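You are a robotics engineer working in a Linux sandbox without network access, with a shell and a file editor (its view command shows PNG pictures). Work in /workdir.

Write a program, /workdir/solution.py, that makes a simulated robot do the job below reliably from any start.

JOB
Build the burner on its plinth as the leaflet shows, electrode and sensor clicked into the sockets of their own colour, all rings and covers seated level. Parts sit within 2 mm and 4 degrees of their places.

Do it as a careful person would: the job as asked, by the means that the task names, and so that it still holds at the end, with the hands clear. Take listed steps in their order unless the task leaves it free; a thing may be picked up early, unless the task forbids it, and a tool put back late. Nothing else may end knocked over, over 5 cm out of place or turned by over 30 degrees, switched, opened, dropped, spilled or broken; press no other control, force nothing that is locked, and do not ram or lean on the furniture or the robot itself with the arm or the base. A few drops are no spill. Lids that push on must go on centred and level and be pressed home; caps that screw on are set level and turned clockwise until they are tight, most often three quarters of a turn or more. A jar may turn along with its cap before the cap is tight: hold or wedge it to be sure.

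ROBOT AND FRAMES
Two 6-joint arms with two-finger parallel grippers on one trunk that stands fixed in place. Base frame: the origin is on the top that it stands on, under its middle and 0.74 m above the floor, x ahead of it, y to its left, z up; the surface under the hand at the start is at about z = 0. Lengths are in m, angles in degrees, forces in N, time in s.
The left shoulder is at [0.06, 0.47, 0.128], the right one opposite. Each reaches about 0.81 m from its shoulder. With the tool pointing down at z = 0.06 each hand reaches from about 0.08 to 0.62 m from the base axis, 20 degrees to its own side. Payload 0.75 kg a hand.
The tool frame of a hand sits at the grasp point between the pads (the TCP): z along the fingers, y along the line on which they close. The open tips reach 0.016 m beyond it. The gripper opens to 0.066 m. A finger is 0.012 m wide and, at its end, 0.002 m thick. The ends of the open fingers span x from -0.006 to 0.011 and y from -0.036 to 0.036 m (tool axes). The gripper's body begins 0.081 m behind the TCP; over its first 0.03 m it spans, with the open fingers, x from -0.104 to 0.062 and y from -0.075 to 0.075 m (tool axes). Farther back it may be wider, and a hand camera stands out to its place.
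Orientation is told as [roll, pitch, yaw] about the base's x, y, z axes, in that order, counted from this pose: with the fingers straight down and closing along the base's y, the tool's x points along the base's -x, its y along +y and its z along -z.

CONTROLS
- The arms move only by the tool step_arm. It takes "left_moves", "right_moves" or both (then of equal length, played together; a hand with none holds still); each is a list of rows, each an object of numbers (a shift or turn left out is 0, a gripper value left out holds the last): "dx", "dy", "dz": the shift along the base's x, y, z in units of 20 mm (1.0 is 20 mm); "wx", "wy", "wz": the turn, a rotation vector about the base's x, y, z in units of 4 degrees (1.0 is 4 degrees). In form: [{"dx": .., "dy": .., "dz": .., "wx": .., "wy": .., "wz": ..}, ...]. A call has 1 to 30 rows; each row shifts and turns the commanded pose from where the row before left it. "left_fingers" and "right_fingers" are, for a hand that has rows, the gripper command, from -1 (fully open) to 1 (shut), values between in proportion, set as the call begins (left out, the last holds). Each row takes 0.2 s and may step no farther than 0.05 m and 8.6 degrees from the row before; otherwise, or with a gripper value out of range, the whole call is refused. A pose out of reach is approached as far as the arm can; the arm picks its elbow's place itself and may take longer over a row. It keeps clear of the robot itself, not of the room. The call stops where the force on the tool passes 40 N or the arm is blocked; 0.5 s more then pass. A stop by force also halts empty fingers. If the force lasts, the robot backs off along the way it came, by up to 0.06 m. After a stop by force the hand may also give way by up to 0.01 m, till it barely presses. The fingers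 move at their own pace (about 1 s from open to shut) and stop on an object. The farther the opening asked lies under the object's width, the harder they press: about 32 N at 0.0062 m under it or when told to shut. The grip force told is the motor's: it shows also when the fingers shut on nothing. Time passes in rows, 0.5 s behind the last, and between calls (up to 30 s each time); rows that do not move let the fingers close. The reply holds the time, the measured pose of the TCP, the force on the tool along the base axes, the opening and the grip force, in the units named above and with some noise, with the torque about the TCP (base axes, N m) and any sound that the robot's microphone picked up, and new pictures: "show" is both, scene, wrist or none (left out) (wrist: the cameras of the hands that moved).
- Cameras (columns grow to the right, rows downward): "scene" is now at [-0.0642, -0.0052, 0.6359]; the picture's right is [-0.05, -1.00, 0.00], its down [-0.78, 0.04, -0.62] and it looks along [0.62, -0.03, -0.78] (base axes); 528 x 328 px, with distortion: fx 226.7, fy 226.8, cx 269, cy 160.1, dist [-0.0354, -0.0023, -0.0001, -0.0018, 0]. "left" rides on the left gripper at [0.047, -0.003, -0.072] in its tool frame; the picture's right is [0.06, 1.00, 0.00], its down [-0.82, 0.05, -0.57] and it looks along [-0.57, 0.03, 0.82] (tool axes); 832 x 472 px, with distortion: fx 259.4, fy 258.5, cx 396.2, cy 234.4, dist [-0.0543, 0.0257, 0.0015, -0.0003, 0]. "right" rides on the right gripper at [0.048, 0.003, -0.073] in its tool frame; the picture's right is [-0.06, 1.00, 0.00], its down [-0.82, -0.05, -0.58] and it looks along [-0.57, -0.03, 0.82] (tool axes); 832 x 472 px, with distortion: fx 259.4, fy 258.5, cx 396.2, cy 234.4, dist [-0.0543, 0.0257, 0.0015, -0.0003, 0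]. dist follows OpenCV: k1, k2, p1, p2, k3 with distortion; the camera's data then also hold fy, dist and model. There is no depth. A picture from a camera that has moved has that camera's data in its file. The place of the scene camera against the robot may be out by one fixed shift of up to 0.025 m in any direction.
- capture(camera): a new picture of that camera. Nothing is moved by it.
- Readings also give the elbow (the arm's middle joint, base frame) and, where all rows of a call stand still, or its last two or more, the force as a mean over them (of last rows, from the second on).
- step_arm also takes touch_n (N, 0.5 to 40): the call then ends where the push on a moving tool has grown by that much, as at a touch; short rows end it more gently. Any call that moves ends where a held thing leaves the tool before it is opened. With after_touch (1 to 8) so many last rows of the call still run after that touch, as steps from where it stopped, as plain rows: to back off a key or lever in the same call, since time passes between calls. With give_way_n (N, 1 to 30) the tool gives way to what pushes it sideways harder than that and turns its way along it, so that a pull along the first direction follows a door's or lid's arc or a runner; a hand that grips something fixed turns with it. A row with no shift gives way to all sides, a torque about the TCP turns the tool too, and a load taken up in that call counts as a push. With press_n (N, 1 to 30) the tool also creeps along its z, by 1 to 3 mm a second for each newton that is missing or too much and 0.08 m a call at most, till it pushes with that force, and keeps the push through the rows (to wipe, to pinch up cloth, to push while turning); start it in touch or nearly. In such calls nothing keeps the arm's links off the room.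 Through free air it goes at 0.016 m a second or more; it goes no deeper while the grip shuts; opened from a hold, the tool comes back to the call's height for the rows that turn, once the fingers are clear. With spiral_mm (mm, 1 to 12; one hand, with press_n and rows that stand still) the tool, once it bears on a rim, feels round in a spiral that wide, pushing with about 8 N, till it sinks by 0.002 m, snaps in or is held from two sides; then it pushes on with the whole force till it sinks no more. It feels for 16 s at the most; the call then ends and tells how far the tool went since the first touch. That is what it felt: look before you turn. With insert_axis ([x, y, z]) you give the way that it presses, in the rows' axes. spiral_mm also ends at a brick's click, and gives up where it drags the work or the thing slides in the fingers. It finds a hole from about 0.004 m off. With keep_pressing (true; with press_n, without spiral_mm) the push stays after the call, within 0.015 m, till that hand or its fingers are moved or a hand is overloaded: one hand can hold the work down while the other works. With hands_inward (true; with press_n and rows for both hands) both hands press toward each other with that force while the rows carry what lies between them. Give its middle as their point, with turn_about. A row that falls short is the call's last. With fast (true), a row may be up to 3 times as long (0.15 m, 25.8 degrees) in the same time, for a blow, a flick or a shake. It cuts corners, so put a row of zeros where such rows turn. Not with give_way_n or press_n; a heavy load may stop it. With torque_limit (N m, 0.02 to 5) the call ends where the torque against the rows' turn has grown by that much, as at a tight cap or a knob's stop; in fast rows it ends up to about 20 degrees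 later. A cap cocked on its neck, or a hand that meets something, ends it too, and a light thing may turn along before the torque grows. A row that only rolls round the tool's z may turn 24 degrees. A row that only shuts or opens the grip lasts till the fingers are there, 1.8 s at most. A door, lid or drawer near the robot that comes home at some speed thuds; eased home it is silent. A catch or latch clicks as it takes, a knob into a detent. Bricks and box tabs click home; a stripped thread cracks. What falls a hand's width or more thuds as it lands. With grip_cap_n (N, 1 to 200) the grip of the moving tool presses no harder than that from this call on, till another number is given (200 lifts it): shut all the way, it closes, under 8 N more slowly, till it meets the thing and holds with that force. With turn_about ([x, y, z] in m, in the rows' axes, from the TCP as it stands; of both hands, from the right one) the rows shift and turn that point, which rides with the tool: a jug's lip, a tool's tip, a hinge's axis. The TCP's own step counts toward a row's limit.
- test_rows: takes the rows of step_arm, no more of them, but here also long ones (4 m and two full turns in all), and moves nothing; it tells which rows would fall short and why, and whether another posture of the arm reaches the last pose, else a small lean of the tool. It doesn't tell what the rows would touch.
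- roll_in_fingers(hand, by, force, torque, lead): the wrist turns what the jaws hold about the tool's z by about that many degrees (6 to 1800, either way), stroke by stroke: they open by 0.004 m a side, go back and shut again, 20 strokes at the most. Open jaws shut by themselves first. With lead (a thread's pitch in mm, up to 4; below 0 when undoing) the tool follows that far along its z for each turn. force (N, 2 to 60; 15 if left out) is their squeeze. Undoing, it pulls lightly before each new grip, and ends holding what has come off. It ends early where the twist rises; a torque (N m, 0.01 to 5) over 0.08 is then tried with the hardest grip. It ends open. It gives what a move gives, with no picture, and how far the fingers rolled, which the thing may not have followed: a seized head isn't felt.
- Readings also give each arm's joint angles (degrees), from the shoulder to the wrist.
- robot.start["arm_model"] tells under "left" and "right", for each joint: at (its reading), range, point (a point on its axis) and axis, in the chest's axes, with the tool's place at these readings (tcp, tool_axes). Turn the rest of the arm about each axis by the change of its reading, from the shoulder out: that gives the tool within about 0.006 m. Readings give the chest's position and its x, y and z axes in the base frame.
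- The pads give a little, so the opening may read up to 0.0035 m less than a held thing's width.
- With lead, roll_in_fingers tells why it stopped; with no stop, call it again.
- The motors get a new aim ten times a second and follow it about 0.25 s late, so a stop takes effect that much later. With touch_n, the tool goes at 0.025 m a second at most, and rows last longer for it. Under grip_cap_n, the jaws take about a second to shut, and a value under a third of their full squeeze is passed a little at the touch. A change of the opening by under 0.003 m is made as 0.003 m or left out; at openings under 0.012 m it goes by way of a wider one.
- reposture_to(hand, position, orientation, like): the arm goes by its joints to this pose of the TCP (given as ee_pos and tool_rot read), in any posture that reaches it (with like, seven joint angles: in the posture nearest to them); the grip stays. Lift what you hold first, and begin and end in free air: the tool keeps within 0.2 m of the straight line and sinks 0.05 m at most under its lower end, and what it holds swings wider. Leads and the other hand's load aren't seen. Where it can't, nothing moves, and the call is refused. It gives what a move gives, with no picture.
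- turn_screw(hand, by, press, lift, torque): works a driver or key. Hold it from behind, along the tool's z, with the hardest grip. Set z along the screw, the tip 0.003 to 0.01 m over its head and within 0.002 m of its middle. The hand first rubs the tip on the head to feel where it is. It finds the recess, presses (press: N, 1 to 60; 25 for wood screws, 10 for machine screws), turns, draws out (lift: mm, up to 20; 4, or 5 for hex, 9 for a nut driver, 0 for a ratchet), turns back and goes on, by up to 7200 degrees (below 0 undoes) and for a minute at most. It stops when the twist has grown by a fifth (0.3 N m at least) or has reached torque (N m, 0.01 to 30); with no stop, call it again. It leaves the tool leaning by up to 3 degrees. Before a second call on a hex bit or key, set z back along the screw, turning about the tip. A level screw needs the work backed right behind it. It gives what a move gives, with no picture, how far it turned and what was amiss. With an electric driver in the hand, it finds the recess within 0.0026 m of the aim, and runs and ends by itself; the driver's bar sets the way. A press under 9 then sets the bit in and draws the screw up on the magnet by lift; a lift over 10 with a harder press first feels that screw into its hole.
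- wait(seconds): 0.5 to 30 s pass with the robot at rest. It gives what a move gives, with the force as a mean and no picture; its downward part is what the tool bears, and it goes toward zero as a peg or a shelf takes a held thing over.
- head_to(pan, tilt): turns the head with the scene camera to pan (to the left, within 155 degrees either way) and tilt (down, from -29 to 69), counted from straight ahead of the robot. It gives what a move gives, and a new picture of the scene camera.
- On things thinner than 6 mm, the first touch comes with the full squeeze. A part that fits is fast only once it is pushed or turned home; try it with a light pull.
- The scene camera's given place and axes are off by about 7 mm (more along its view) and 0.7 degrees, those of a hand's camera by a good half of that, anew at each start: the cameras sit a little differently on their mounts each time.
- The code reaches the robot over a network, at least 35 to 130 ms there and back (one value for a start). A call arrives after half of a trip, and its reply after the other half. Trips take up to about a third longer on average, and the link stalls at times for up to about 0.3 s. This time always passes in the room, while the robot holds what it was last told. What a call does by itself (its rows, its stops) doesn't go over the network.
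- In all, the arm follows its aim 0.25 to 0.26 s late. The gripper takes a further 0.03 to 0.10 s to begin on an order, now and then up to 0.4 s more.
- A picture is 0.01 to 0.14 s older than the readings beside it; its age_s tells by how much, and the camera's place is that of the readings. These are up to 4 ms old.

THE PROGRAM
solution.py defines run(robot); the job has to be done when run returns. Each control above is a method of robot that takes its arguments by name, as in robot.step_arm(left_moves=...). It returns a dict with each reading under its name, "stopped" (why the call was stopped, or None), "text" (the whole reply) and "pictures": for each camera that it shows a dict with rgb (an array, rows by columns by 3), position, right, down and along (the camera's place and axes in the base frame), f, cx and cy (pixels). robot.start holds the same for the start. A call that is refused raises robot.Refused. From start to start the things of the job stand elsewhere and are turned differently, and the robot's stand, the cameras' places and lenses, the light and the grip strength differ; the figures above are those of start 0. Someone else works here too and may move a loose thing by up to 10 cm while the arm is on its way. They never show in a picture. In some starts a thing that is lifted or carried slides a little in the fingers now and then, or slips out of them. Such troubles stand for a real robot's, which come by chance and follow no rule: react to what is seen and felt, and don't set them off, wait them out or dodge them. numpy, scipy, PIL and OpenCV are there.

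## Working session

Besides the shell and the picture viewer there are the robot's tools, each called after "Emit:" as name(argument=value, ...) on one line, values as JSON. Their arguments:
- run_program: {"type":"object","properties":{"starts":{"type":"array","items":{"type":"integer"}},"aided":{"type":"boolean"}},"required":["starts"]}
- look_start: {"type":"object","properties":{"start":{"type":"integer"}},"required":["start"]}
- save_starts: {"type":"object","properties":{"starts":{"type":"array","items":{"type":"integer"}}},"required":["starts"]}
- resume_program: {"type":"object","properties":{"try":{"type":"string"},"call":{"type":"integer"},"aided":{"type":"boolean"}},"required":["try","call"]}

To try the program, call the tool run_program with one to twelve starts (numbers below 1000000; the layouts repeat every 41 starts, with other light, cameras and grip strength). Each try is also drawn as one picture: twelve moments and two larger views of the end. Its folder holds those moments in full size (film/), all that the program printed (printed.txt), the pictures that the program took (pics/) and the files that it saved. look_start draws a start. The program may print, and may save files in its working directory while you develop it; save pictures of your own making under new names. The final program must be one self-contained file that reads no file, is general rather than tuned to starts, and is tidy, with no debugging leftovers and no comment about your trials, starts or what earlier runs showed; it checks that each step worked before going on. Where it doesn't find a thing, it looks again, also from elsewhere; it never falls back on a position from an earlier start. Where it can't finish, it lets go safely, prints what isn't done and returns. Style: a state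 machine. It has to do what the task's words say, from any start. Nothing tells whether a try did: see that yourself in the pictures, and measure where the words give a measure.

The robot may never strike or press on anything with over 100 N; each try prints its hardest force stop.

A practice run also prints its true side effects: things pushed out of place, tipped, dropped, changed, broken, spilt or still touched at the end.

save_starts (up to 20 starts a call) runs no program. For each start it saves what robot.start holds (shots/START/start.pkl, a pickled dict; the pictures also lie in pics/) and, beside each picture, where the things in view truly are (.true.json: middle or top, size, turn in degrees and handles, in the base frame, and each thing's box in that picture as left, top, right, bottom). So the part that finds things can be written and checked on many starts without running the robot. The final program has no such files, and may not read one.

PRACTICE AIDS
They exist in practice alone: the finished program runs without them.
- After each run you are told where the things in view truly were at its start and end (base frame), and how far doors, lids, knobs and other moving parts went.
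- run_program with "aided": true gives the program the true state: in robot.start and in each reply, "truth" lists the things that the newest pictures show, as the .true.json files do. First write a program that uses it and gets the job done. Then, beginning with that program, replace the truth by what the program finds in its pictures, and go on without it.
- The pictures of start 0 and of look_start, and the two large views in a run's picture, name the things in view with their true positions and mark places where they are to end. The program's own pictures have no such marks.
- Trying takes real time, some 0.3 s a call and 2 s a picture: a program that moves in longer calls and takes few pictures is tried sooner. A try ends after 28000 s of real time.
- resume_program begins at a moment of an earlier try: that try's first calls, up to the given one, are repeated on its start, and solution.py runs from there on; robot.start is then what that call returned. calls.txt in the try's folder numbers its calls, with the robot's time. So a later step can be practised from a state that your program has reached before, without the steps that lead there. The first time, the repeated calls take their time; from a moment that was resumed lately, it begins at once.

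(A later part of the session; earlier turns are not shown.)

```bash
cd /workdir; cat src/g_part.py src/h_table.py src/i_plan.py
```

```text
# ---------------------------------------------------------------- the parts

class Part:
    """A part of the burner: its looks, how it is gripped, where it goes, and where it was last seen.

    heights: of its foot on the plinth when it is home, where it has to be best centred, and when it is clear (mm).
    walls, hold: the radii of the two faces that are gripped, and the height at which they are (mm).
    lean: the lean of the fingers that lets the hand's camera see it best (degrees).
    light, warm: the ranges of its brightness against the picture's, and of its red over its blue.
    tilts: how it may rest (degrees off upright).
    """

    def __init__(self, name, shape, heights, walls, hold, lean, light, warm, tilts):
        self.name, self.shape, self.light, self.warm, self.tilts = name, shape, light, warm, tilts
        self.loose = shape not in (PIN, TUBE, HEAD)
        self.round_shape = HEAD_ROUND if shape is HEAD else shape
        self.seat, self.entry, self.clear = UP * heights[0] * MM, heights[1] * MM, heights[2] * MM
        self.grip_point, self.width = np.array([0, np.mean(walls), hold]) * MM, np.ptp(walls) * MM
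        self.by_wall, self.lean = min(walls) > 0, lean * DEG
        self.frame, self.not_at = None, collections.deque(maxlen=3)
        self.carried = self.maybe_on_seat = self.placed = False

    def middle(self, frame=None):
        return carry(self.frame if frame is None else frame, UP * self.shape.height / 2)

    def lies(self):
        return tilt_of(self.frame) > 45 * DEG

    def least_match(self):
        """The match from which a sighting counts; pins and what lies on its side show few clear edges."""
        return 0.2 if self.shape is PIN or self.lies() else 0.25

    def seats(self, spins):
        """Its poses on the plinth when it is set down; a lying tube is first stood up on one of the plinth's corners."""
        return np.vstack([spun(pose(place), spins) for place in (STANDS if self.shape is TUBE and self.lies() else [self.seat])])

    def backed_off(self, tool):
        """The pose of a tool that grips it, drawn back till the fingers are clear."""
        return tool @ pose(-UP * (self.shape.height - self.grip_point[2] + 14 * MM))

    def is_down(self, offset, slack=0.0):
        """Whether it is low and level enough at that offset from its seat."""
        rise, rocking = offset[2], np.hypot(*offset[3:5]) * self.shape.radius
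        return rise < 1.7 * MM + slack and rocking < 2.5 * MM + slack

    def missed_at(self, place):
        return any(np.linalg.norm((place - other)[:2]) < 0.015 for other in self.not_at)

    def resting(self, tilt):
        """The frames, one for each way that it may be tipped so far, in which it rests on the table's origin."""
        frames = []
        for way in np.arange(0, 360, 360 if tilt == 0 else 45 if tilt < 60 else 15) * DEG:
            axes = turn(np.array([np.cos(way), np.sin(way), 0]) * tilt * DEG)
            frames.append(pose((*-axes[:2, 2] * self.shape.height / 2, -(self.shape.points @ axes[2]).min()), axes))
        return frames

    def examine(self, place, floors, views, width=6 * MM):
        """The pose, however it rests, that fits best with its middle near that place."""
        views = [view for view in views if view.shows(view.pixels(place))] or views
        shifts = np.vstack([grid(width, 1.5 * MM) + (place[0], place[1], floor) for floor in floors])
        guesses = []
        for tilt in self.tilts:
            for frame in self.resting(tilt):
                frames = around(frame, shifts)
                scores = edge_scores(self.round_shape, frames, views, 80)
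                guesses.append((scores.max(), frames[scores.argmax()]))
        guesses.sort(key=lambda guess: -guess[0])
        frame = max((self.settle(self.round_shape, frame, views, 5 * DEG) for _, frame in guesses[:3]),
                    key=lambda sighting: sighting.match).frame
        if self.shape is HEAD:
            turns = around(frame, turns=np.outer(np.arange(0, 360, 2) * DEG, frame[:3, 2]))
            frame = best_fit(HEAD_KEYS, turns, views, [1e-4] * 5 + [2 * DEG]).frame
        return self.confirm(frame, views, [MM] * 3 + [DEG] * 3, FINE)

    @staticmethod
    def settle(shape, guess, views, tilt):
        """The best fit within a few millimetres of a guess whose tilt is that doubtful."""
        jolts = around(guess, grid(2.4 * MM, 0.8 * MM, 3 * MM, 1.5 * MM))
        return best_fit(shape, jolts, views, [2 * MM] * 3 + [tilt] * 3, 2, CLOSE[1:])

    def follow(self, views):
        """The best fit near where it was measured; on its side it shows its height poorly, and is left at that."""
        if self.lies():
            spread = [2 * MM, 2 * MM, 0.02 * MM, 0.02 * DEG, 0.02 * DEG, DEG]
            return best_fit(self.shape, around(self.frame, grid(6 * MM, 0.75 * MM)), views, spread, 5)
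        return fit(self.shape, self.settle(self.shape, self.frame, views, DEG).frame, views, [MM] * 3 + [DEG] * 3, FINE)

    def refine(self, guess, views):
        return self.confirm(self.settle(self.shape, guess, views, DEG).frame, views, [MM] * 3 + [DEG] * 3, FINE)

    def confirm(self, guess, views, spread, reaches=CLOSE):
        """Fit it from a guess; the match is marked down as far as the edges are chance ones or the colour is not the part's."""
        seen = fit(self.shape, guess, views, spread, reaches)
        tint = tint_of(self.round_shape, seen.frame, views)
        misses = [max(low - value, value - high, 0) for value, (low, high) in zip(tint, (self.light, self.warm))]
        trace_tint(seen, tint)
        seen.match *= np.clip(purity(self.shape, seen.frame, views) / 0.55, 0, 1) ** 2
        seen.match *= np.exp(-(misses[0] / 0.16) ** 2 - (misses[1] / 0.1) ** 2)
        return seen


def tint_of(shape, frame, views):
    """The brightness and the warmth of the colour that the pictures have on a shape."""
    colours = np.vstack([view.colours(shape, frame) / view.brightness for view in views])
    red, green, blue = np.median(colours, 0) if len(colours) else np.zeros(3)
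    return (red + green + blue) / 3, (red - blue) / (red + blue + 1e-6)


def burner_parts():
    """The parts in the leaflet's order."""
    white, copper = ((0.55, 3), (0.05, 0.35)), ((0.3, 1.15), (0.39, 1))
    steel, mirror = ((0.55, 3), (0.03, 0.47)), ((0.5, 3), (0.03, 0.62))
    brass, black = ((0.33, 3), (0.33, 1)), ((0, 0.56), (0.03, 0.33))
    return [Part('spark electrode', PIN, (32.4, 40.5, 42.5), (-5.1, 5.1), 22, 15, *white, (0, 90)),
            Part('flame sensor', PIN, (32.4, 40.5, 42.5), (-5.1, 5.1), 22, 15, *copper, (0, 90)),
            Part('mixing tube', TUBE, (32.7, 42.5, 45), (-13.5, 13.5), 23, 20, *mirror, (0, 90)),
            Part('spoked head', HEAD, (39, 61, 69), (43.3, 60), 13, 10, *steel, (0, 8)),
            Part('brass ring', BRASS_RING, (55, 58, 61), (48.2, 60), 12.5, 10, *brass, (0, 10)),
            Part('black ring', BLACK_RING, (63, 65, 69), (42.75, 62.5), 9, 10, *black, (0, 10)),
            Part('brass crown', CROWN, (55.2, 64, 68.3), (-22, 22), 12, 15, *brass, (0, 12, 22, 32)),
            Part('black cover', COVER, (67.6, 70, 74.2), (-24.5, 24.5), 9, 15, *black, (0, 12, 22, 32))]


# ---------------------------------------------------------------- what lies where

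class Table:
    """The boards, the pins' holder, the loose parts and the burner as far as it is built."""

    def __init__(self, bench):
        self.bench, self.parts = bench, burner_parts()
        self.chart = Chart(1.5 * MM)
        self.boards, self.holder, self.stages = [], None, []

    def assign_sockets(self):
        """The copper sensor goes to the warmer of the two sockets, the white electrode to the other."""
        warmths = [tint_of(Shape([socket]), self.bench.plinth, self.bench.views)[1] for socket in PLINTH_SOCKETS]
        trace('sockets', np.round(warmths, 2))
        for part, index in zip(self.parts, np.argsort(warmths)):
            part.seat[:2] = np.array(SOCKETS[index]) * MM
        self.stages = [PLINTH]
        for part in self.parts:
            self.stages.append(self.stages[-1].joined(part.shape, part.seat / MM))

    def next_part(self):
        return next((part for part in self.parts if not part.placed), None)

    def set_pins(self):
        """The pins that stand in their sockets."""
        return [part for part in self.parts if part.shape is PIN and part.placed]

    def burner(self):
        """The shape of the plinth with all that is on it."""
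        return self.stages[sum(part.placed for part in self.parts)]

    def core(self):
        """The same without the rings and covers, which have some play."""
        return self.stages[sum(part.placed for part in self.parts[:4])]

    def travel_height(self):
        """The height at which a part's foot passes over everything."""
        return max(self.burner().height, 0.058) + 0.025

    def cluttered(self, views):
        """The pictures with the holder and the burner as things that hide loose parts."""
        return [view.behind((HOLDER_TOP, self.holder), (self.burner(), self.bench.plinth)) for view in views]

    def find_plinth(self, views):
        """Find the plinth anew; of its quarter turns, the one nearest to what it had is taken."""
        bench = self.bench
        frame = find_square(views, PLINTH_AFAR, MM).frame
        quarters = np.round(wrap(yaw_of(bench.plinth) - yaw_of(frame)) / (np.pi / 2))
        frame = level_pose(*frame[:2, 3], 0, yaw_of(frame) + quarters * np.pi / 2)
        seen = fit(self.burner(), frame, views, [3 * MM, 3 * MM, MM, 0.3 * DEG, 0.3 * DEG, 2 * DEG])
        trace('find plinth', round(seen.match, 2), fmt(gap(seen.frame, bench.plinth)))
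        if seen.match < 0.2:
            raise Trouble('the plinth was not found')
        bench.plinth = level_pose(*seen.frame[:2, 3], 0, yaw_of(seen.frame))

    def find_fixtures(self, views):
        """Find the green boards and the pins' holder."""
        green, cover = 0, 0
        for view in views:
            image, shown = self.chart.laid(view, 12 * MM)
            green = green + shown * (image[..., 1] - image[..., 0]) / (image[..., 1] + image[..., 0] + 1)
            cover = cover + shown
        green = cv2.morphologyEx(np.uint8(green > 0.015 * cover), cv2.MORPH_OPEN, np.ones((5, 5)))
        self.boards = [cv2.convexHull(contour) for contour in cv2.findContours(green, cv2.RETR_EXTERNAL, cv2.CHAIN_APPROX_SIMPLE)[0]
                       if cv2.contourArea(contour) * self.chart.step ** 2 > 0.01]
        if not self.parts[1].placed:
            self.find_holder(views)

    def find_holder(self, views):
        filled = HOLDER.joined(PIN, HOLDER_PLACES[0]).joined(PIN, HOLDER_PLACES[1])
        frames = self.chart.spots(HOLDER, [level_pose(0, 0, 0, yaw * DEG) for yaw in range(0, 180, 6)], views, 8)
        frames += [] if self.holder is None else [self.holder]
        seen = max((fit(filled, frame, views, [5 * MM, 5 * MM, MM, 0.2 * DEG, 0.2 * DEG, 3 * DEG]) for frame in frames),
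                   key=lambda sighting: sighting.match)
        self.holder = seen.frame
        trace('fixtures', len(self.boards), round(seen.match, 2), seen.frame[:3, 3])

    def relief(self, without=None, loose=True):
        """For each cell of the chart the height of what stands there."""
        heights = np.zeros(self.chart.places.shape[:2], np.float32)
        for board in self.boards:
            cv2.fillConvexPoly(heights, board, 12 * MM)
            cv2.polylines(heights, [board], True, 12 * MM, 5)
        for shape, frame in ((HOLDER, self.holder), (PLINTH_BLOCK, self.bench.plinth)):
            cells = np.int32(self.chart.cells(carry(frame, shape.points))[::-1]).T
            cv2.fillConvexPoly(heights, cv2.convexHull(cells), shape.height)
        things = [(self.burner(), self.bench.plinth)]
        things += [(part.shape, part.frame) for part in self.parts
                   if loose and not part.placed and part.frame is not None and part is not without]
        for shape, frame in things:
            points = carry(frame, np.vstack([shape.skin, shape.points]))
            np.maximum.at(heights, self.chart.cells(points), points[:, 2])
        return heights

    def over(self, frame, half_x, half_y):
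        """The cells of the chart that lie in a rectangle about the frame."""
        local = (self.chart.places - frame[:2, 3]) @ frame[:2, :2]
        return (np.abs(local) < (half_x, half_y)).all(2)

    def within(self, place, radius):
        return np.linalg.norm(self.chart.places - place[:2], axis=2) < radius

    def floors(self, part, place):
        """The heights on which the part may rest with its middle near that place."""
        heights = self.relief(loose=False)[self.within(place, max(part.shape.radius, 0.015))]
        return np.linspace(heights.min(), heights.max(), 1 + int(np.ceil(np.ptp(heights) / (6.1 * MM))))

    def free_for(self, part):
        """The cells in reach where the part was not looked for in vain, and nothing else is known to be."""
        free = (self.chart.places[..., 0] < 0.53) & ~self.over(self.holder, 0.055, 0.018)
        for arm in self.bench.arms:
            free &= ~self.within(arm.pivots[0], 0.13)
        for other in self.parts:
            if other is not part and not other.placed and other.frame is not None:
                free &= ~self.within(other.middle(), max(other.shape.radius, 0.01))
        for place in part.not_at:
            free &= ~self.within(place, 0.015)
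        return free

    def sightings(self, part, views):
        """Batches of the part's likeliest poses, each with the odds of that kind of place."""
        if part.maybe_on_seat:
            yield 1, [part.refine(self.bench.plinth @ pose(part.seat), [view.behind((self.burner(), self.bench.plinth)) for view in views])]
        if part.shape is PIN:
            frames = [self.holder @ pose(np.array(place) * MM) for place in HOLDER_PLACES]
            yield 1 if part.carried else 3, [part.confirm(frame, views, [MM, MM, MM / 4] + [DEG] * 3) for frame in frames
                                             if not part.missed_at(part.middle(frame))]
        free, plinth = self.free_for(part), self.over(self.bench.plinth, 0.1, 0.1)
        for floors, region, odds in (((0, 12), free & ~plinth, 1), ((32, 45, 60), free & plinth, 1 if part.carried else 0.7)):
            for share, places in self.likely_places(part, views, floors, region):
                yield odds * share, [part.examine(place, self.floors(part, place), views) for place in places]

    def likely_places(self, part, views, floors, region):
        """Batches of places in the region, each with its odds: by the upright outline, by colour, by the lying outline."""
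        def by_outline(tilt):
            frames = [shifted(frame, UP * floor * MM) for floor in floors for frame in part.resting(tilt)[:12]]
            keep = 3 if part.shape.radius > 0.05 else 6
            return [part.middle(frame) for frame in self.chart.spots(part.round_shape, frames, views, keep, region)]

        yield 1, by_outline(0)
        if 90 in part.tilts:
            yield 1, self.chart.blobs(part.shape, floors[0] * MM, views, 4, region)
            yield 0.8, by_outline(90)

    def search(self, part, views):
        """Look for a part all over these pictures; it is left with the best pose found, or with none."""
        part.frame, best = None, 0.12
        for odds, batch in self.sightings(part, self.cluttered(views)):
            for seen in batch:
                trace_search(part, seen)
                if seen.match * odds > best:
                    part.frame, best = seen.frame, seen.match * odds
            if best > 0.36:
                break
        trace('search', part.name, round(best, 2), None if part.frame is None else (part.middle(), round(tilt_of(part.frame) / DEG)))

    def search_all(self, views):
        """Look for all loose parts, the large ones first."""
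        loose = [part for part in self.parts if not part.placed]
        for part in loose:
            part.frame = None
        for part in sorted(loose, key=lambda part: -part.shape.radius):
            self.search(part, views)


# ---------------------------------------------------------------- choosing how to grip and how to set down

PAD = np.array([3.0, 0, 11.0]) * MM
SPARES = np.array([7, 4.5, 3]) * MM


class Room:
    """Rates poses of a hand by how easily the arm reaches them and how much room there is round it."""

    GAPS = ((1, 12.0), (2, 3.0), (3, 1.0), (5, 0.3))

    def __init__(self, table, without=None):
        self.chart, self.travel_height = table.chart, table.travel_height()
        relief = table.relief(without)
        self.reliefs = [cv2.dilate(relief, cv2.getStructuringElement(cv2.MORPH_ELLIPSE, (2 * cells + 1,) * 2))
                        for cells, _ in self.GAPS]

    def crowding(self, tools, opening):
        fingers, body = (points @ tools[:, :3, :3].transpose(0, 2, 1) + tools[:, None, :3, 3] for points in hand_points(opening))
        cells, costs = self.chart.cells(fingers), 0
        for relief, (_, weight) in zip(self.reliefs, self.GAPS):
            depths = (relief[cells] - fingers[..., 2] + 1.5 * MM).clip(0, 4 * MM) / (4 * MM)
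            costs = costs + weight * (depths.max(1) + 4 * depths.mean(1))
        low = (self.reliefs[-1][self.chart.cells(body)] - body[..., 2]).max(1) + 0.015
        far = (body[..., 0] - 0.72 * body[..., 2]).max(1) - 0.46
        return costs + (low.clip(0) / 0.005) ** 2 + (far.clip(0) / 0.03) ** 2

    def openings(self, tools, width):
        """For each pose the best opening round a thing that wide, and its cost."""
        openings = np.minimum(width + 2 * SPARES, WIDEST)
        costs = np.array([self.crowding(tools, opening) + index for index, opening in enumerate(openings)])
        return openings[costs.argmin(0)], costs.min(0)

    def strain(self, arm, tools):
        joints, margins = arm.solve(tools)
        above = tools.copy()
        above[:, 2, 3] = self.travel_height + 0.035
        margins = np.minimum(margins, arm.solve(above, joints)[1])
        costs = (12 * DEG / margins.clip(DEG)) ** 2 + (joints[:, 3] / (35 * DEG)) ** 2 + (joints[:, 5] / (110 * DEG)) ** 2
        wrists = (tools[:, :2, 3] - 0.2 * tools[:, :2, 2])[:, None]
        forearms = wrists + np.linspace(0, 0.5, 6)[:, None] * (arm.pivots[0, :2] - wrists)
        by_trunk = (0.2 - np.linalg.norm(forearms, axis=2).min(1)).clip(0)
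        return np.where(margins > 2 * DEG, costs + (by_trunk / 0.015) ** 2, np.inf)


def grips_on(part):
    """Ways to hold the part, as poses of the tool in its frame, each with a cost; the fingers close along its y."""
    leans = np.arange(-60, 61, 5) if part.lies() else np.arange(-30, 31, 6)
    for flip in (0, np.pi) if part.by_wall else (0,):
        for lean in leans * DEG:
            for back in (0, 3.5 * MM) if part.lies() else (0,):
                grip = hand_pose(part.grip_point, flip, -lean) @ pose(-PAD - UP * back)
                yield grip, ((lean - part.lean) / (18 * DEG)) ** 2 + back / (2 * MM)


def plan_grasps(table, part):
    """Ways (arm, tool pose in the part's frame, opening) to take the part so that it can be set down, best first."""
    spins = np.arange(0, 360, 7.5) * DEG
    before, after = Room(table), Room(table, part)
    seats = table.bench.plinth @ part.seats(spins)
    plans = []
    for grip, cost in grips_on(part):
        picks, places = spun(part.frame, spins) @ grip, seats @ grip
        openings, crowding = before.openings(picks, part.width)
        setting = after.openings(places, part.width)[1]
        for arm in table.bench.arms:
            placing = setting + after.strain(arm, places)
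            costs = cost + crowding + before.strain(arm, picks) + (placing if part.shape is HEAD else placing.min())
            plans += [(costs[i], arm, level_pose(0, 0, 0, spins[i]) @ grip, openings[i]) for i in np.argsort(costs)[:13:4]]
    return ranked(plans)


def plan_presses(table, part):
    """Ways (arm, tool pose in the part's frame, opening) to take a pin by its tip, best first."""
    room, opening = Room(table, part), 18 * MM
    leans, spins = np.array(list(itertools.product(range(0, 31, 6), range(0, 360, 15)))).T * DEG
    tools = np.array([hand_pose(carry(part.frame, PIN_TIP), spin, -lean) @ pose(-PAD) for lean, spin in zip(leans, spins)])
    costs = room.crowding(tools, opening) + (leans / (7 * DEG)) ** 2
    return ranked([(cost, arm, inverse(part.frame) @ tool, opening)
                   for arm in table.bench.arms for cost, tool in zip(costs + room.strain(arm, tools), tools)])


def ranked(plans):
    plans = sorted((plan for plan in plans if np.isfinite(plan[0])), key=lambda plan: plan[0])
    trace('plans', [(round(float(c), 1), a.side, round(tilt_of(g @ pose(axes=FINGERS_DOWN)) / DEG), round(o / MM)) for c, a, g, o in plans[:4]])
    if not plans:
        raise Trouble('it is out of reach')
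    return [plan[1:] for plan in plans]


def plan_seats(table, part, arm, held):
    """The part's poses in the plinth's frame in which the arm can set it down as it holds it, best first."""
    seats = part.seats(np.zeros(1) if part.shape is HEAD else np.arange(0, 360, 5) * DEG)
    tools, room = table.bench.plinth @ seats @ inverse(held), Room(table, part)
    costs = room.openings(tools, part.width)[1] + room.strain(arm, tools)
    trace('seats', np.round(np.sort(costs)[:3], 1))
    return [seats[i] for i in np.argsort(costs) if np.isfinite(costs[i])]
```

```bash
cd /workdir; cat src/j_job.py; cat harness.py
```

```text
# ---------------------------------------------------------------- the job

class Hold:
    """A part in a hand: its frame in the tool's, as last measured, and as it was taken or has slid since."""

    def __init__(self, arm, part, grip):
        self.arm, self.part, self.taken_from = arm, part, part.frame
        pad = pose(PAD)
        miss = gap(inverse(arm.tool()) @ part.frame @ grip @ pad, pad)
        not_centred_by_fingers = miss * (1, 0, 1, 0, 1, 0)
        frame = nudged(pad, not_centred_by_fingers) @ inverse(grip @ pad)
        middle = carry(frame, UP * part.grip_point[2]) - PAD
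        swung_into_line = turn(UP * middle[0] / middle[1]) if part.by_wall else None
        self.frame = self.gripped = pose(PAD, swung_into_line) @ pose(-PAD) @ frame

    def holds(self):
        return -4 * MM < self.arm.opening - self.part.width < 3 * MM

    def check(self):
        if not self.holds():
            raise Trouble('it is not between the fingers')

    def place(self):
        return self.arm.tool() @ self.frame

    def tool_for(self, frame):
        return frame @ inverse(self.frame)

    def slips(self):
        """The frames that it may have come to by sliding, swivelling, tipping or swinging between the fingers."""
        closing, down = np.array([0.0, 1, 0]), -UP @ self.arm.tool()[:3, :3]
        across = np.cross(closing, down)
        tips, swings, offsets = (range(-8, 9, 2), range(-4, 5, 2), [0]) if self.part.by_wall else ([0], [0], range(-3, 4))
        turns = np.array(list(itertools.product(tips, range(-15, 16, 3), swings))) @ (across, closing, down) * DEG
        shifts = np.array(list(itertools.product(offsets, range(-8, 11)))) @ (across, down) * MM
        return around(pose(PAD), shifts, turns) @ pose(-PAD) @ self.gripped

    def measure(self, view):
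        """Measure how it sits in the fingers."""
        self.check()
        views, shape = [view.seen_from(self.arm.tool(view.joints))], self.part.shape
        spread = np.array((0.6, 0.6, 0.6, 2, 2, 2) if self.part.by_wall else (0.6, 0.3, 0.6, 0.7, 2, 0.7)) * np.repeat((MM, DEG), 3)
        seen, slid = fit(shape, self.gripped, views, spread), best_fit(shape, self.slips(), views, spread, 8)
        trace('hold', round(seen.match, 2), seen.count, fmt(gap(seen.frame, self.gripped)), 'slid', round(slid.match, 2), fmt(gap(slid.frame, self.gripped)))
        if slid.match > seen.match + 0.08:
            seen, self.gripped = slid, slid.frame
        self.frame = seen.frame
        trace_draw(views, shape, seen.frame)


class Job:
    """The state machine: each state is a method that returns the next one, or raises Trouble."""

    MOST_SETBACKS = 10
    MARGINS = (12 * MM, 0.0)

    def __init__(self, robot):
        self.robot = robot
        self.bench = Bench(robot)
        self.table = Table(self.bench)
        self.calibrated = False
        self.part = self.arm = self.hold = None
        self.plinth = self.seat = None
        self.setbacks = 0

    def run(self):
        state = self.calibrate
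        while state:
            trace('==', state.__name__, self.part and self.part.name)
            try:
                state = state()
            except (Trouble, self.robot.Refused) as trouble:
                following = self.once_more(trouble, self.survey if self.calibrated else self.calibrate)
                state = {self.give_up: self.finish, self.finish: None}.get(state, following)
        missing = [part.name for part in self.table.parts if not part.placed]
        if self.bench.ear.latched < len(SOCKETS):
            missing.append('latching both pins')
        print('Not done: ' + ', '.join(missing) if missing else 'The burner is built.')

    def once_more(self, trouble, state):
        """Count a setback, and go on with that state unless there have been too many."""
        trace('SETBACK', trouble)
        print(f'{self.part.name if self.part else "setting up"}: {trouble}')
        self.setbacks += 1
        return state if self.setbacks <= self.MOST_SETBACKS else self.give_up

    # ---- finding things

    def calibrate(self):
        self.bench.calibrate()
        self.table.assign_sockets()
        self.calibrated = True
        return self.survey

    def survey(self):
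        """Find the plinth and, unless a part is in hand, all that is still loose."""
        bench, table = self.bench, self.table
        if self.hold and not self.hold.holds():
            self.hold = None
        if self.hold and bench.ear.latched > len(table.set_pins()):
            return self.release
        views = []
        for arm in sorted(bench.arms, key=lambda arm: arm is not self.arm):
            bench.park(arm)
        for arm in bench.arms:
            if not (self.hold and arm is self.arm):
                views += bench.survey(arm, 0.03 * (self.setbacks % 3 - (self.setbacks > 0)))
        table.find_plinth(views)
        if self.hold:
            return self.bring
        table.find_fixtures(views)
        table.search_all(views)
        return self.choose

    def choose(self):
        self.plinth = self.bench.plinth
        if self.bench.ear.latched < len(self.table.set_pins()):
            return self.latch
        part = self.part = self.table.next_part()
        if part is None:
            return self.finish
        if part.frame is None:
            part.not_at.clear()
            raise Trouble('it was not found')
        self.arm = plan_grasps(self.table, part)[0][0]
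        self.seat = pose(part.seat)
        on_seat = np.linalg.norm(self.offset(part.frame)[:3]) < 4 * MM
        return self.verify if on_seat else self.inspect

    def inspect(self):
        """Measure from close by how the part lies."""
        part, table = self.part, self.table
        place = part.middle()
        part.not_at.append(place)
        views = table.cluttered(self.bench.look_round(self.arm, place))
        seen = part.examine(place, table.floors(part, place), views, 9 * MM)
        trace('inspect', round(seen.match, 2), seen.tint, (part.middle(seen.frame) - place) / MM, seen.frame[:3, 3], round(tilt_of(seen.frame) / DEG, 1))
        trace_draw(views, part.shape, seen.frame)
        part.frame = seen.frame
        if seen.match < part.least_match() - 0.005 * self.setbacks:
            raise Trouble('it is not where it was seen')
        part.not_at.pop()
        return self.grasp

    # ---- taking a part

    def pick_grasp(self, part, plans):
        """The best of the plans that the robot can get to, trying one arm before the other."""
        for arm, margin in itertools.product(sorted(self.bench.arms, key=lambda arm: arm is not plans[0][0]), self.MARGINS):
            for _, grip, opening in [plan for plan in plans if plan[0] is arm][:25]:
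                self.bench.make_way(arm)
                goal = part.frame @ grip
                above = part.backed_off(goal)
                if arm.allows(shifted(above, UP * 0.04), above, goal, margin=margin):
                    self.arm = arm
                    return arm, grip, opening
        raise Trouble('it is out of reach')

    def grasp(self):
        part = self.part
        arm, grip, opening = self.pick_grasp(part, plan_grasps(self.table, part))
        above = part.backed_off(part.frame @ grip)
        arm.swing(shifted(above, UP * 0.04), **arm.fingers(opening))
        views = [arm.look()]
        arm.glide(above, 6 * MM)
        views = self.table.cluttered(views + [arm.look()])
        seen = part.follow(views)
        last = fit(part.shape, seen.frame, views[1:], [0.3 * MM] * 3 + [0.3 * DEG] * 3, FINE)
        trace('last look', round(seen.match, 2), round(last.match, 2), np.round(tint_of(part.round_shape, seen.frame, views), 2), fmt(gap(seen.frame, part.frame)))
        trace_draw(views, part.shape, seen.frame)
        if seen.match < part.least_match() - 0.03 or last.match < 0.14:
            raise Trouble('it was moved')
        part.frame = seen.frame
        self.reach_round(part.frame @ grip, part.backed_off(part.frame @ grip), max(1.8 * MM, 0.08 * part.shape.height))
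        hold = Hold(arm, part, grip)
        arm.grip(0)
        if not hold.holds():
            arm.grip(opening)
            arm.glide(above)
            hold.check()
        self.hold, part.carried = hold, True
        return self.lift

    def reach_round(self, goal, above, depth_slack=1.8 * MM):
        """Bring the open fingers down round the part; if they end too far off, draw back and aim anew."""
        arm, miss = self.arm, np.zeros(3)
        for leniency in (1, 1.25, 1.5, 1.75):
            arm.glide(shifted(above, miss), 6 * MM)
            arm.glide(shifted(goal, miss + UP * MM), 5 * MM)
            landing = gap(goal, arm.tool())[:3]
            if landing[2] > -6 * MM:
                arm.hover(np.eye(4), goal[2, 3])
                if np.hypot(*gap(goal, arm.tool())[:2]) > 1.7 * MM:
                    arm.ease_shoulder()
                    arm.steer(goal, np.eye(4), 6 * DEG)
            error = gap(goal, arm.tool())
            trace('reach', fmt(error), 'landing', landing / MM)
            if np.hypot(*error[:2]) < 2 * MM * leniency and abs(error[2]) < depth_slack * leniency:
                return
            miss = miss + 0.6 * landing.clip(-3 * MM, 3 * MM)
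        arm.glide(above, 6 * MM)
        raise Trouble('the fingers do not get round it')

    def lift(self):
        arm = self.arm
        start = arm.tool()
        arm.glide(shifted(start, UP * 0.015), 4 * MM, in_touch=True)
        self.hold.check()
        arm.glide(shifted(start, UP * (self.table.travel_height() - self.part.frame[2, 3])))
        self.hold.measure(arm.look())
        return self.bring

    # ---- setting it in its place

    def target(self, height):
        """The part's pose straight over its seat, with its foot at that height."""
        return self.plinth @ shifted(self.seat, UP * (height - self.seat[2, 3]))

    def offset(self, frame):
        """A pose of the part against its seat, in the plinth's axes."""
        return gap(inverse(self.plinth) @ frame, self.seat)

    def measure_plinth(self, views, place):
        """Measure the plinth in these pictures, in which the part is at that place."""
        views = [view.behind((self.part.shape, place), (self.table.burner(), self.plinth)) for view in views]
        seen = best_fit(self.table.core(), around(self.plinth, grid(5 * MM, MM)), views, [3 * MM, 3 * MM, MM] + [0.5 * DEG] * 3, 2)
        trace('plinth', round(seen.match, 2), seen.count, fmt(gap(seen.frame, self.plinth)))
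        trace_draw(views, self.table.core(), seen.frame, self.seat[:3, 3])
        if seen.match < 0.25:
            raise Trouble('the plinth was moved')
        self.plinth = seen.frame
        self.bench.plinth = level_pose(*seen.frame[:2, 3], 0, yaw_of(seen.frame))

    def look_at_both(self):
        view = self.arm.look()
        self.hold.measure(view.behind((self.table.burner(), self.plinth)))
        self.measure_plinth([view], self.hold.place())

    def bring(self):
        arm, part, hold = self.arm, self.part, self.hold
        self.bench.make_way(arm)
        self.plinth = self.bench.plinth
        for margin, self.seat in itertools.product(self.MARGINS, plan_seats(self.table, part, arm, hold.frame)[:60:3]):
            above = hold.tool_for(self.target(self.table.travel_height()))
            if arm.allows(above, hold.tool_for(self.target(part.seat[2])), margin=margin):
                arm.swing(above)
                part.maybe_on_seat = True
                self.look_at_both()
                return self.align
        raise Trouble('its place is out of reach')

    def steer(self, height):
        self.arm.steer(self.target(height), self.hold.frame, (1.2 if self.part.shape is HEAD else 6) * DEG)

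    def align(self):
        """Come down to just over the part's place, and centre it there."""
        arm, part, hold = self.arm, self.part, self.hold
        entering = arm.solve(hold.tool_for(self.target(part.entry)), arm.joints)[0]
        for height in (30 * MM, 17 * MM):
            arm.glide(arm.tool(arm.dipped(hold.frame, part.clear + height, entering)), 6 * MM)
        arm.hover(hold.frame, self.target(part.clear + 6 * MM)[2, 3])
        arm.ease_shoulder()
        self.look_at_both()
        for _ in range(2):
            self.steer(part.entry)
            expected = self.offset(hold.place())
            self.look_at_both()
            if np.linalg.norm((self.offset(hold.place()) - expected)[:2]) < 0.6 * MM:
                break
        trace('aligned', fmt(self.offset(hold.place())))
        return self.insert

    def insert(self):
        """Lower the part onto its seat, stirring it where it hangs on the way."""
        arm, part, hold = self.arm, self.part, self.hold
        if part.shape is HEAD:
            arm.slide(self.target(part.entry), hold.frame, self.target(part.seat[2])[2, 3])
            trace('dipped', fmt(self.offset(hold.place())), arm.force)
        gave_way = True
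        for _ in range(4):
            arm.sink(hold.frame, self.target(part.seat[2] - 3 * MM)[2, 3])
            trace('sunk', fmt(self.offset(hold.place())))
            self.look_at_both()
            trace('in', fmt(self.offset(hold.place())))
            if part.is_down(self.offset(hold.place()), 0.8 * MM):
                return self.centre
            if not gave_way:
                break
            gave_way = arm.stir()
        return self.withdraw

    def centre(self):
        """Centre a ring or a cover within its play."""
        offset = self.offset(self.hold.place())
        if self.part.loose and np.hypot(*offset[:2]) > 0.8 * MM:
            self.arm.ease_shoulder()
            self.steer(self.part.seat[2] + offset[2])
        return self.release

    def withdraw(self):
        """The part did not go home: lift it off for another try."""
        arm = self.arm
        arm.relax()
        arm.glide(shifted(arm.tool(), UP * (self.part.clear + 0.02 - self.hold.place()[2, 3])), 4 * MM, in_touch=True)
        self.look_at_both()
        return self.once_more('it does not go home', self.align)

    def let_go(self):
        arm = self.arm
        arm.relax()
        trace('relaxed', fmt(self.offset(self.hold.place())), arm.force)
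        arm.grip(Room(self.table, self.part).openings(arm.tool()[None], self.part.width)[0][0])
        trace('let go', fmt(self.offset(self.hold.place())), arm.force)
        self.hold = None
        arm.rise(8 * MM)
        arm.glide(self.part.backed_off(arm.tool()), 6 * MM)

    def release(self):
        self.let_go()
        return self.verify

    def verify(self):
        """Measure where the part has come to sit; if that is not good enough, it is taken again."""
        part, seat = self.part, self.plinth @ self.seat
        views = self.bench.look_round(self.arm, part.middle(seat))
        self.measure_plinth(views, seat)
        views = [view.behind((self.table.burner(), self.plinth)) for view in views]
        jolts = around(self.plinth @ self.seat, grid(3 * MM, 1.5 * MM, 3 * MM, 1.5 * MM), grid(6 * DEG, 3 * DEG))
        seen = part.confirm(best_fit(part.shape, jolts, views, [2 * MM] * 3 + [3 * DEG] * 3).frame, views, [MM] * 3 + [DEG] * 3, FINE)
        offset = self.offset(seen.frame)
        level = fit(part.shape, self.plinth @ shifted(self.seat, offset[:3]), views, [MM] * 3 + [0.2 * DEG] * 3)
        aside = np.hypot(*self.offset(level.frame)[:2])
        trace('verify', round(seen.match, 2), seen.tint, fmt(offset), 'level', round(level.match, 2), self.offset(level.frame)[:3] / MM)
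        trace_draw(views, part.shape, seen.frame)
        part.frame = seen.frame
        if seen.match < part.least_match():
            part.maybe_on_seat = False
            raise Trouble('it is not on its seat')
        only_stood_up = not np.allclose(self.seat[:3, 3], part.seat)
        if only_stood_up:
            return self.grasp
        if part.shape is not PIN and not (part.is_down(offset) and aside < (1.5 + 0.1 * self.setbacks) * MM):
            return self.once_more('it does not sit well', self.grasp)
        part.placed = True
        if part.shape is not PIN:
            self.setbacks = 0
        return self.choose

    def latch(self):
        """Press the pins in the sockets, the newest first, till all are heard to be latched."""
        pins = self.table.set_pins()
        for pin in reversed(pins):
            if self.bench.ear.latched < len(pins):
                self.click(pin)
        if self.bench.ear.latched >= len(pins):
            self.setbacks = 0
            return self.choose
        if self.part is not pins[-1]:
            raise Trouble('a pin has come unlatched')
        self.part.placed = False
        return self.once_more('it does not click', self.inspect)

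    def click(self, pin):
        """Take a pin by its tip, bear on its shoulder and press till its latch is heard."""
        ear, latched = self.bench.ear, self.bench.ear.latched
        pin.frame = self.plinth @ pose(pin.seat + UP * 1.3 * MM)
        arm, grip, opening = self.pick_grasp(pin, plan_presses(self.table, pin))
        goal = pin.frame @ grip
        arm.swing(shifted(goal, UP * 0.04), **arm.fingers(opening))
        self.reach_round(goal, shifted(goal, UP * 0.02))
        arm.ease_shoulder()
        arm.steer(goal, np.eye(4), 6 * DEG)
        arm.grip(0)
        for _ in range(12):
            if ear.latched > latched or arm.force[2] > 30:
                break
            arm.press(3.5)
            trace('pressed', fmt(gap(arm.tool(), goal)), arm.force)
        arm.relax()
        arm.grip(opening)
        arm.rise(0.02)

    # ---- ending

    def give_up(self):
        """Put a part that is still in hand back where it was taken."""
        arm, hold = self.arm, self.hold
        if hold and hold.holds():
            self.bench.park(arm)
            for height in (self.table.travel_height(), 0.04, 0.025):
                arm.swing(hold.tool_for(shifted(hold.taken_from, UP * height)))
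            arm.hover(hold.frame, hold.taken_from[2, 3] + 0.015)
            arm.steer(shifted(hold.taken_from, UP * 5 * MM), hold.frame, 6 * DEG)
            arm.dip(hold.frame, hold.taken_from[2, 3] - 2 * MM)
            self.let_go()
        return self.finish

    def finish(self):
        for arm in sorted(self.bench.arms, key=lambda arm: arm is not self.arm):
            self.bench.park(arm)


def run(robot):
    Job(robot).run()


# ================================================================ development harness
import os, pickle, time, traceback, glob
np.set_printoptions(precision=3, suppress=True, linewidth=200)
LOG = []
NOTES = None
def fmt(g): return str(np.round(g[:3] / MM, 1)) + str(np.round(g[3:] / DEG, 2))
def trace(*a):
    clock = next((o['clock'] for _, _, o in LOG[::-1] if 'clock' in o), 0)
    print(len(LOG) - 1, clock, *a, file=NOTES, flush=True)
def trace_view(v): v.call = len(LOG) - 1
def trace_tint(s, t): s.tint = np.round(t, 2)
def trace_keep(b): pickle.dump(([(a.errors, a.mount) for a in b.arms], b.plinth), open('cal.pkl', 'wb'))
def trace_search(*a): pass
def trace_(*a): pass
DRAWN = []
def trace_draw(views, shape, frame, at=None):
    for v in views:
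        if not hasattr(v, 'call'): continue
        pts = v.pixels(carry(frame, v.outline(shape, frame)[0]))
        centre = carry(frame, UP * shape.height / 2 if at is None else at)
        size = 0.03 if at is not None else max(shape.radius * 1.25, shape.height * 0.7)
        DRAWN.append((v.call, v.arm.side, np.float32(pts), v.pixels(centre), size * 259 / np.linalg.norm(centre - v.frame[:3, 3])))
class Recorder:
    def __init__(s, robot, past=()):
        s.robot = robot; s.past = list(past)
        s.start = s.past.pop(0)[2] if s.past else robot.start
        s.Refused = robot.Refused if robot else RuntimeError
        LOG.append(('start', {}, s.start))
    def __getattr__(s, name):
        def call(**k):
            if s.past:
                n, k0, o = s.past.pop(0)
                assert n == name, ('replay differs', len(LOG), n, name)
            elif s.robot is None: raise KeyboardInterrupt
            else: o = getattr(s.robot, name)(**k); o['wall'] = time.time()
            LOG.append((name, k, dict(o, pictures={c: {x: y for x, y in p.items() if x != 'rgb'} for c, p in (o.get('pictures') or {}).items()})))
            return o
        return call
real_run = run
def run(robot):
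    global NOTES
    NOTES = open('notes.txt', 'w')
    try: real_run(Recorder(robot))
    except Exception: trace(traceback.format_exc()); print(traceback.format_exc()[-600:])
    finally: pickle.dump(LOG, open('log.pkl', 'wb')); pickle.dump(DRAWN, open('drawn.pkl', 'wb'))
```

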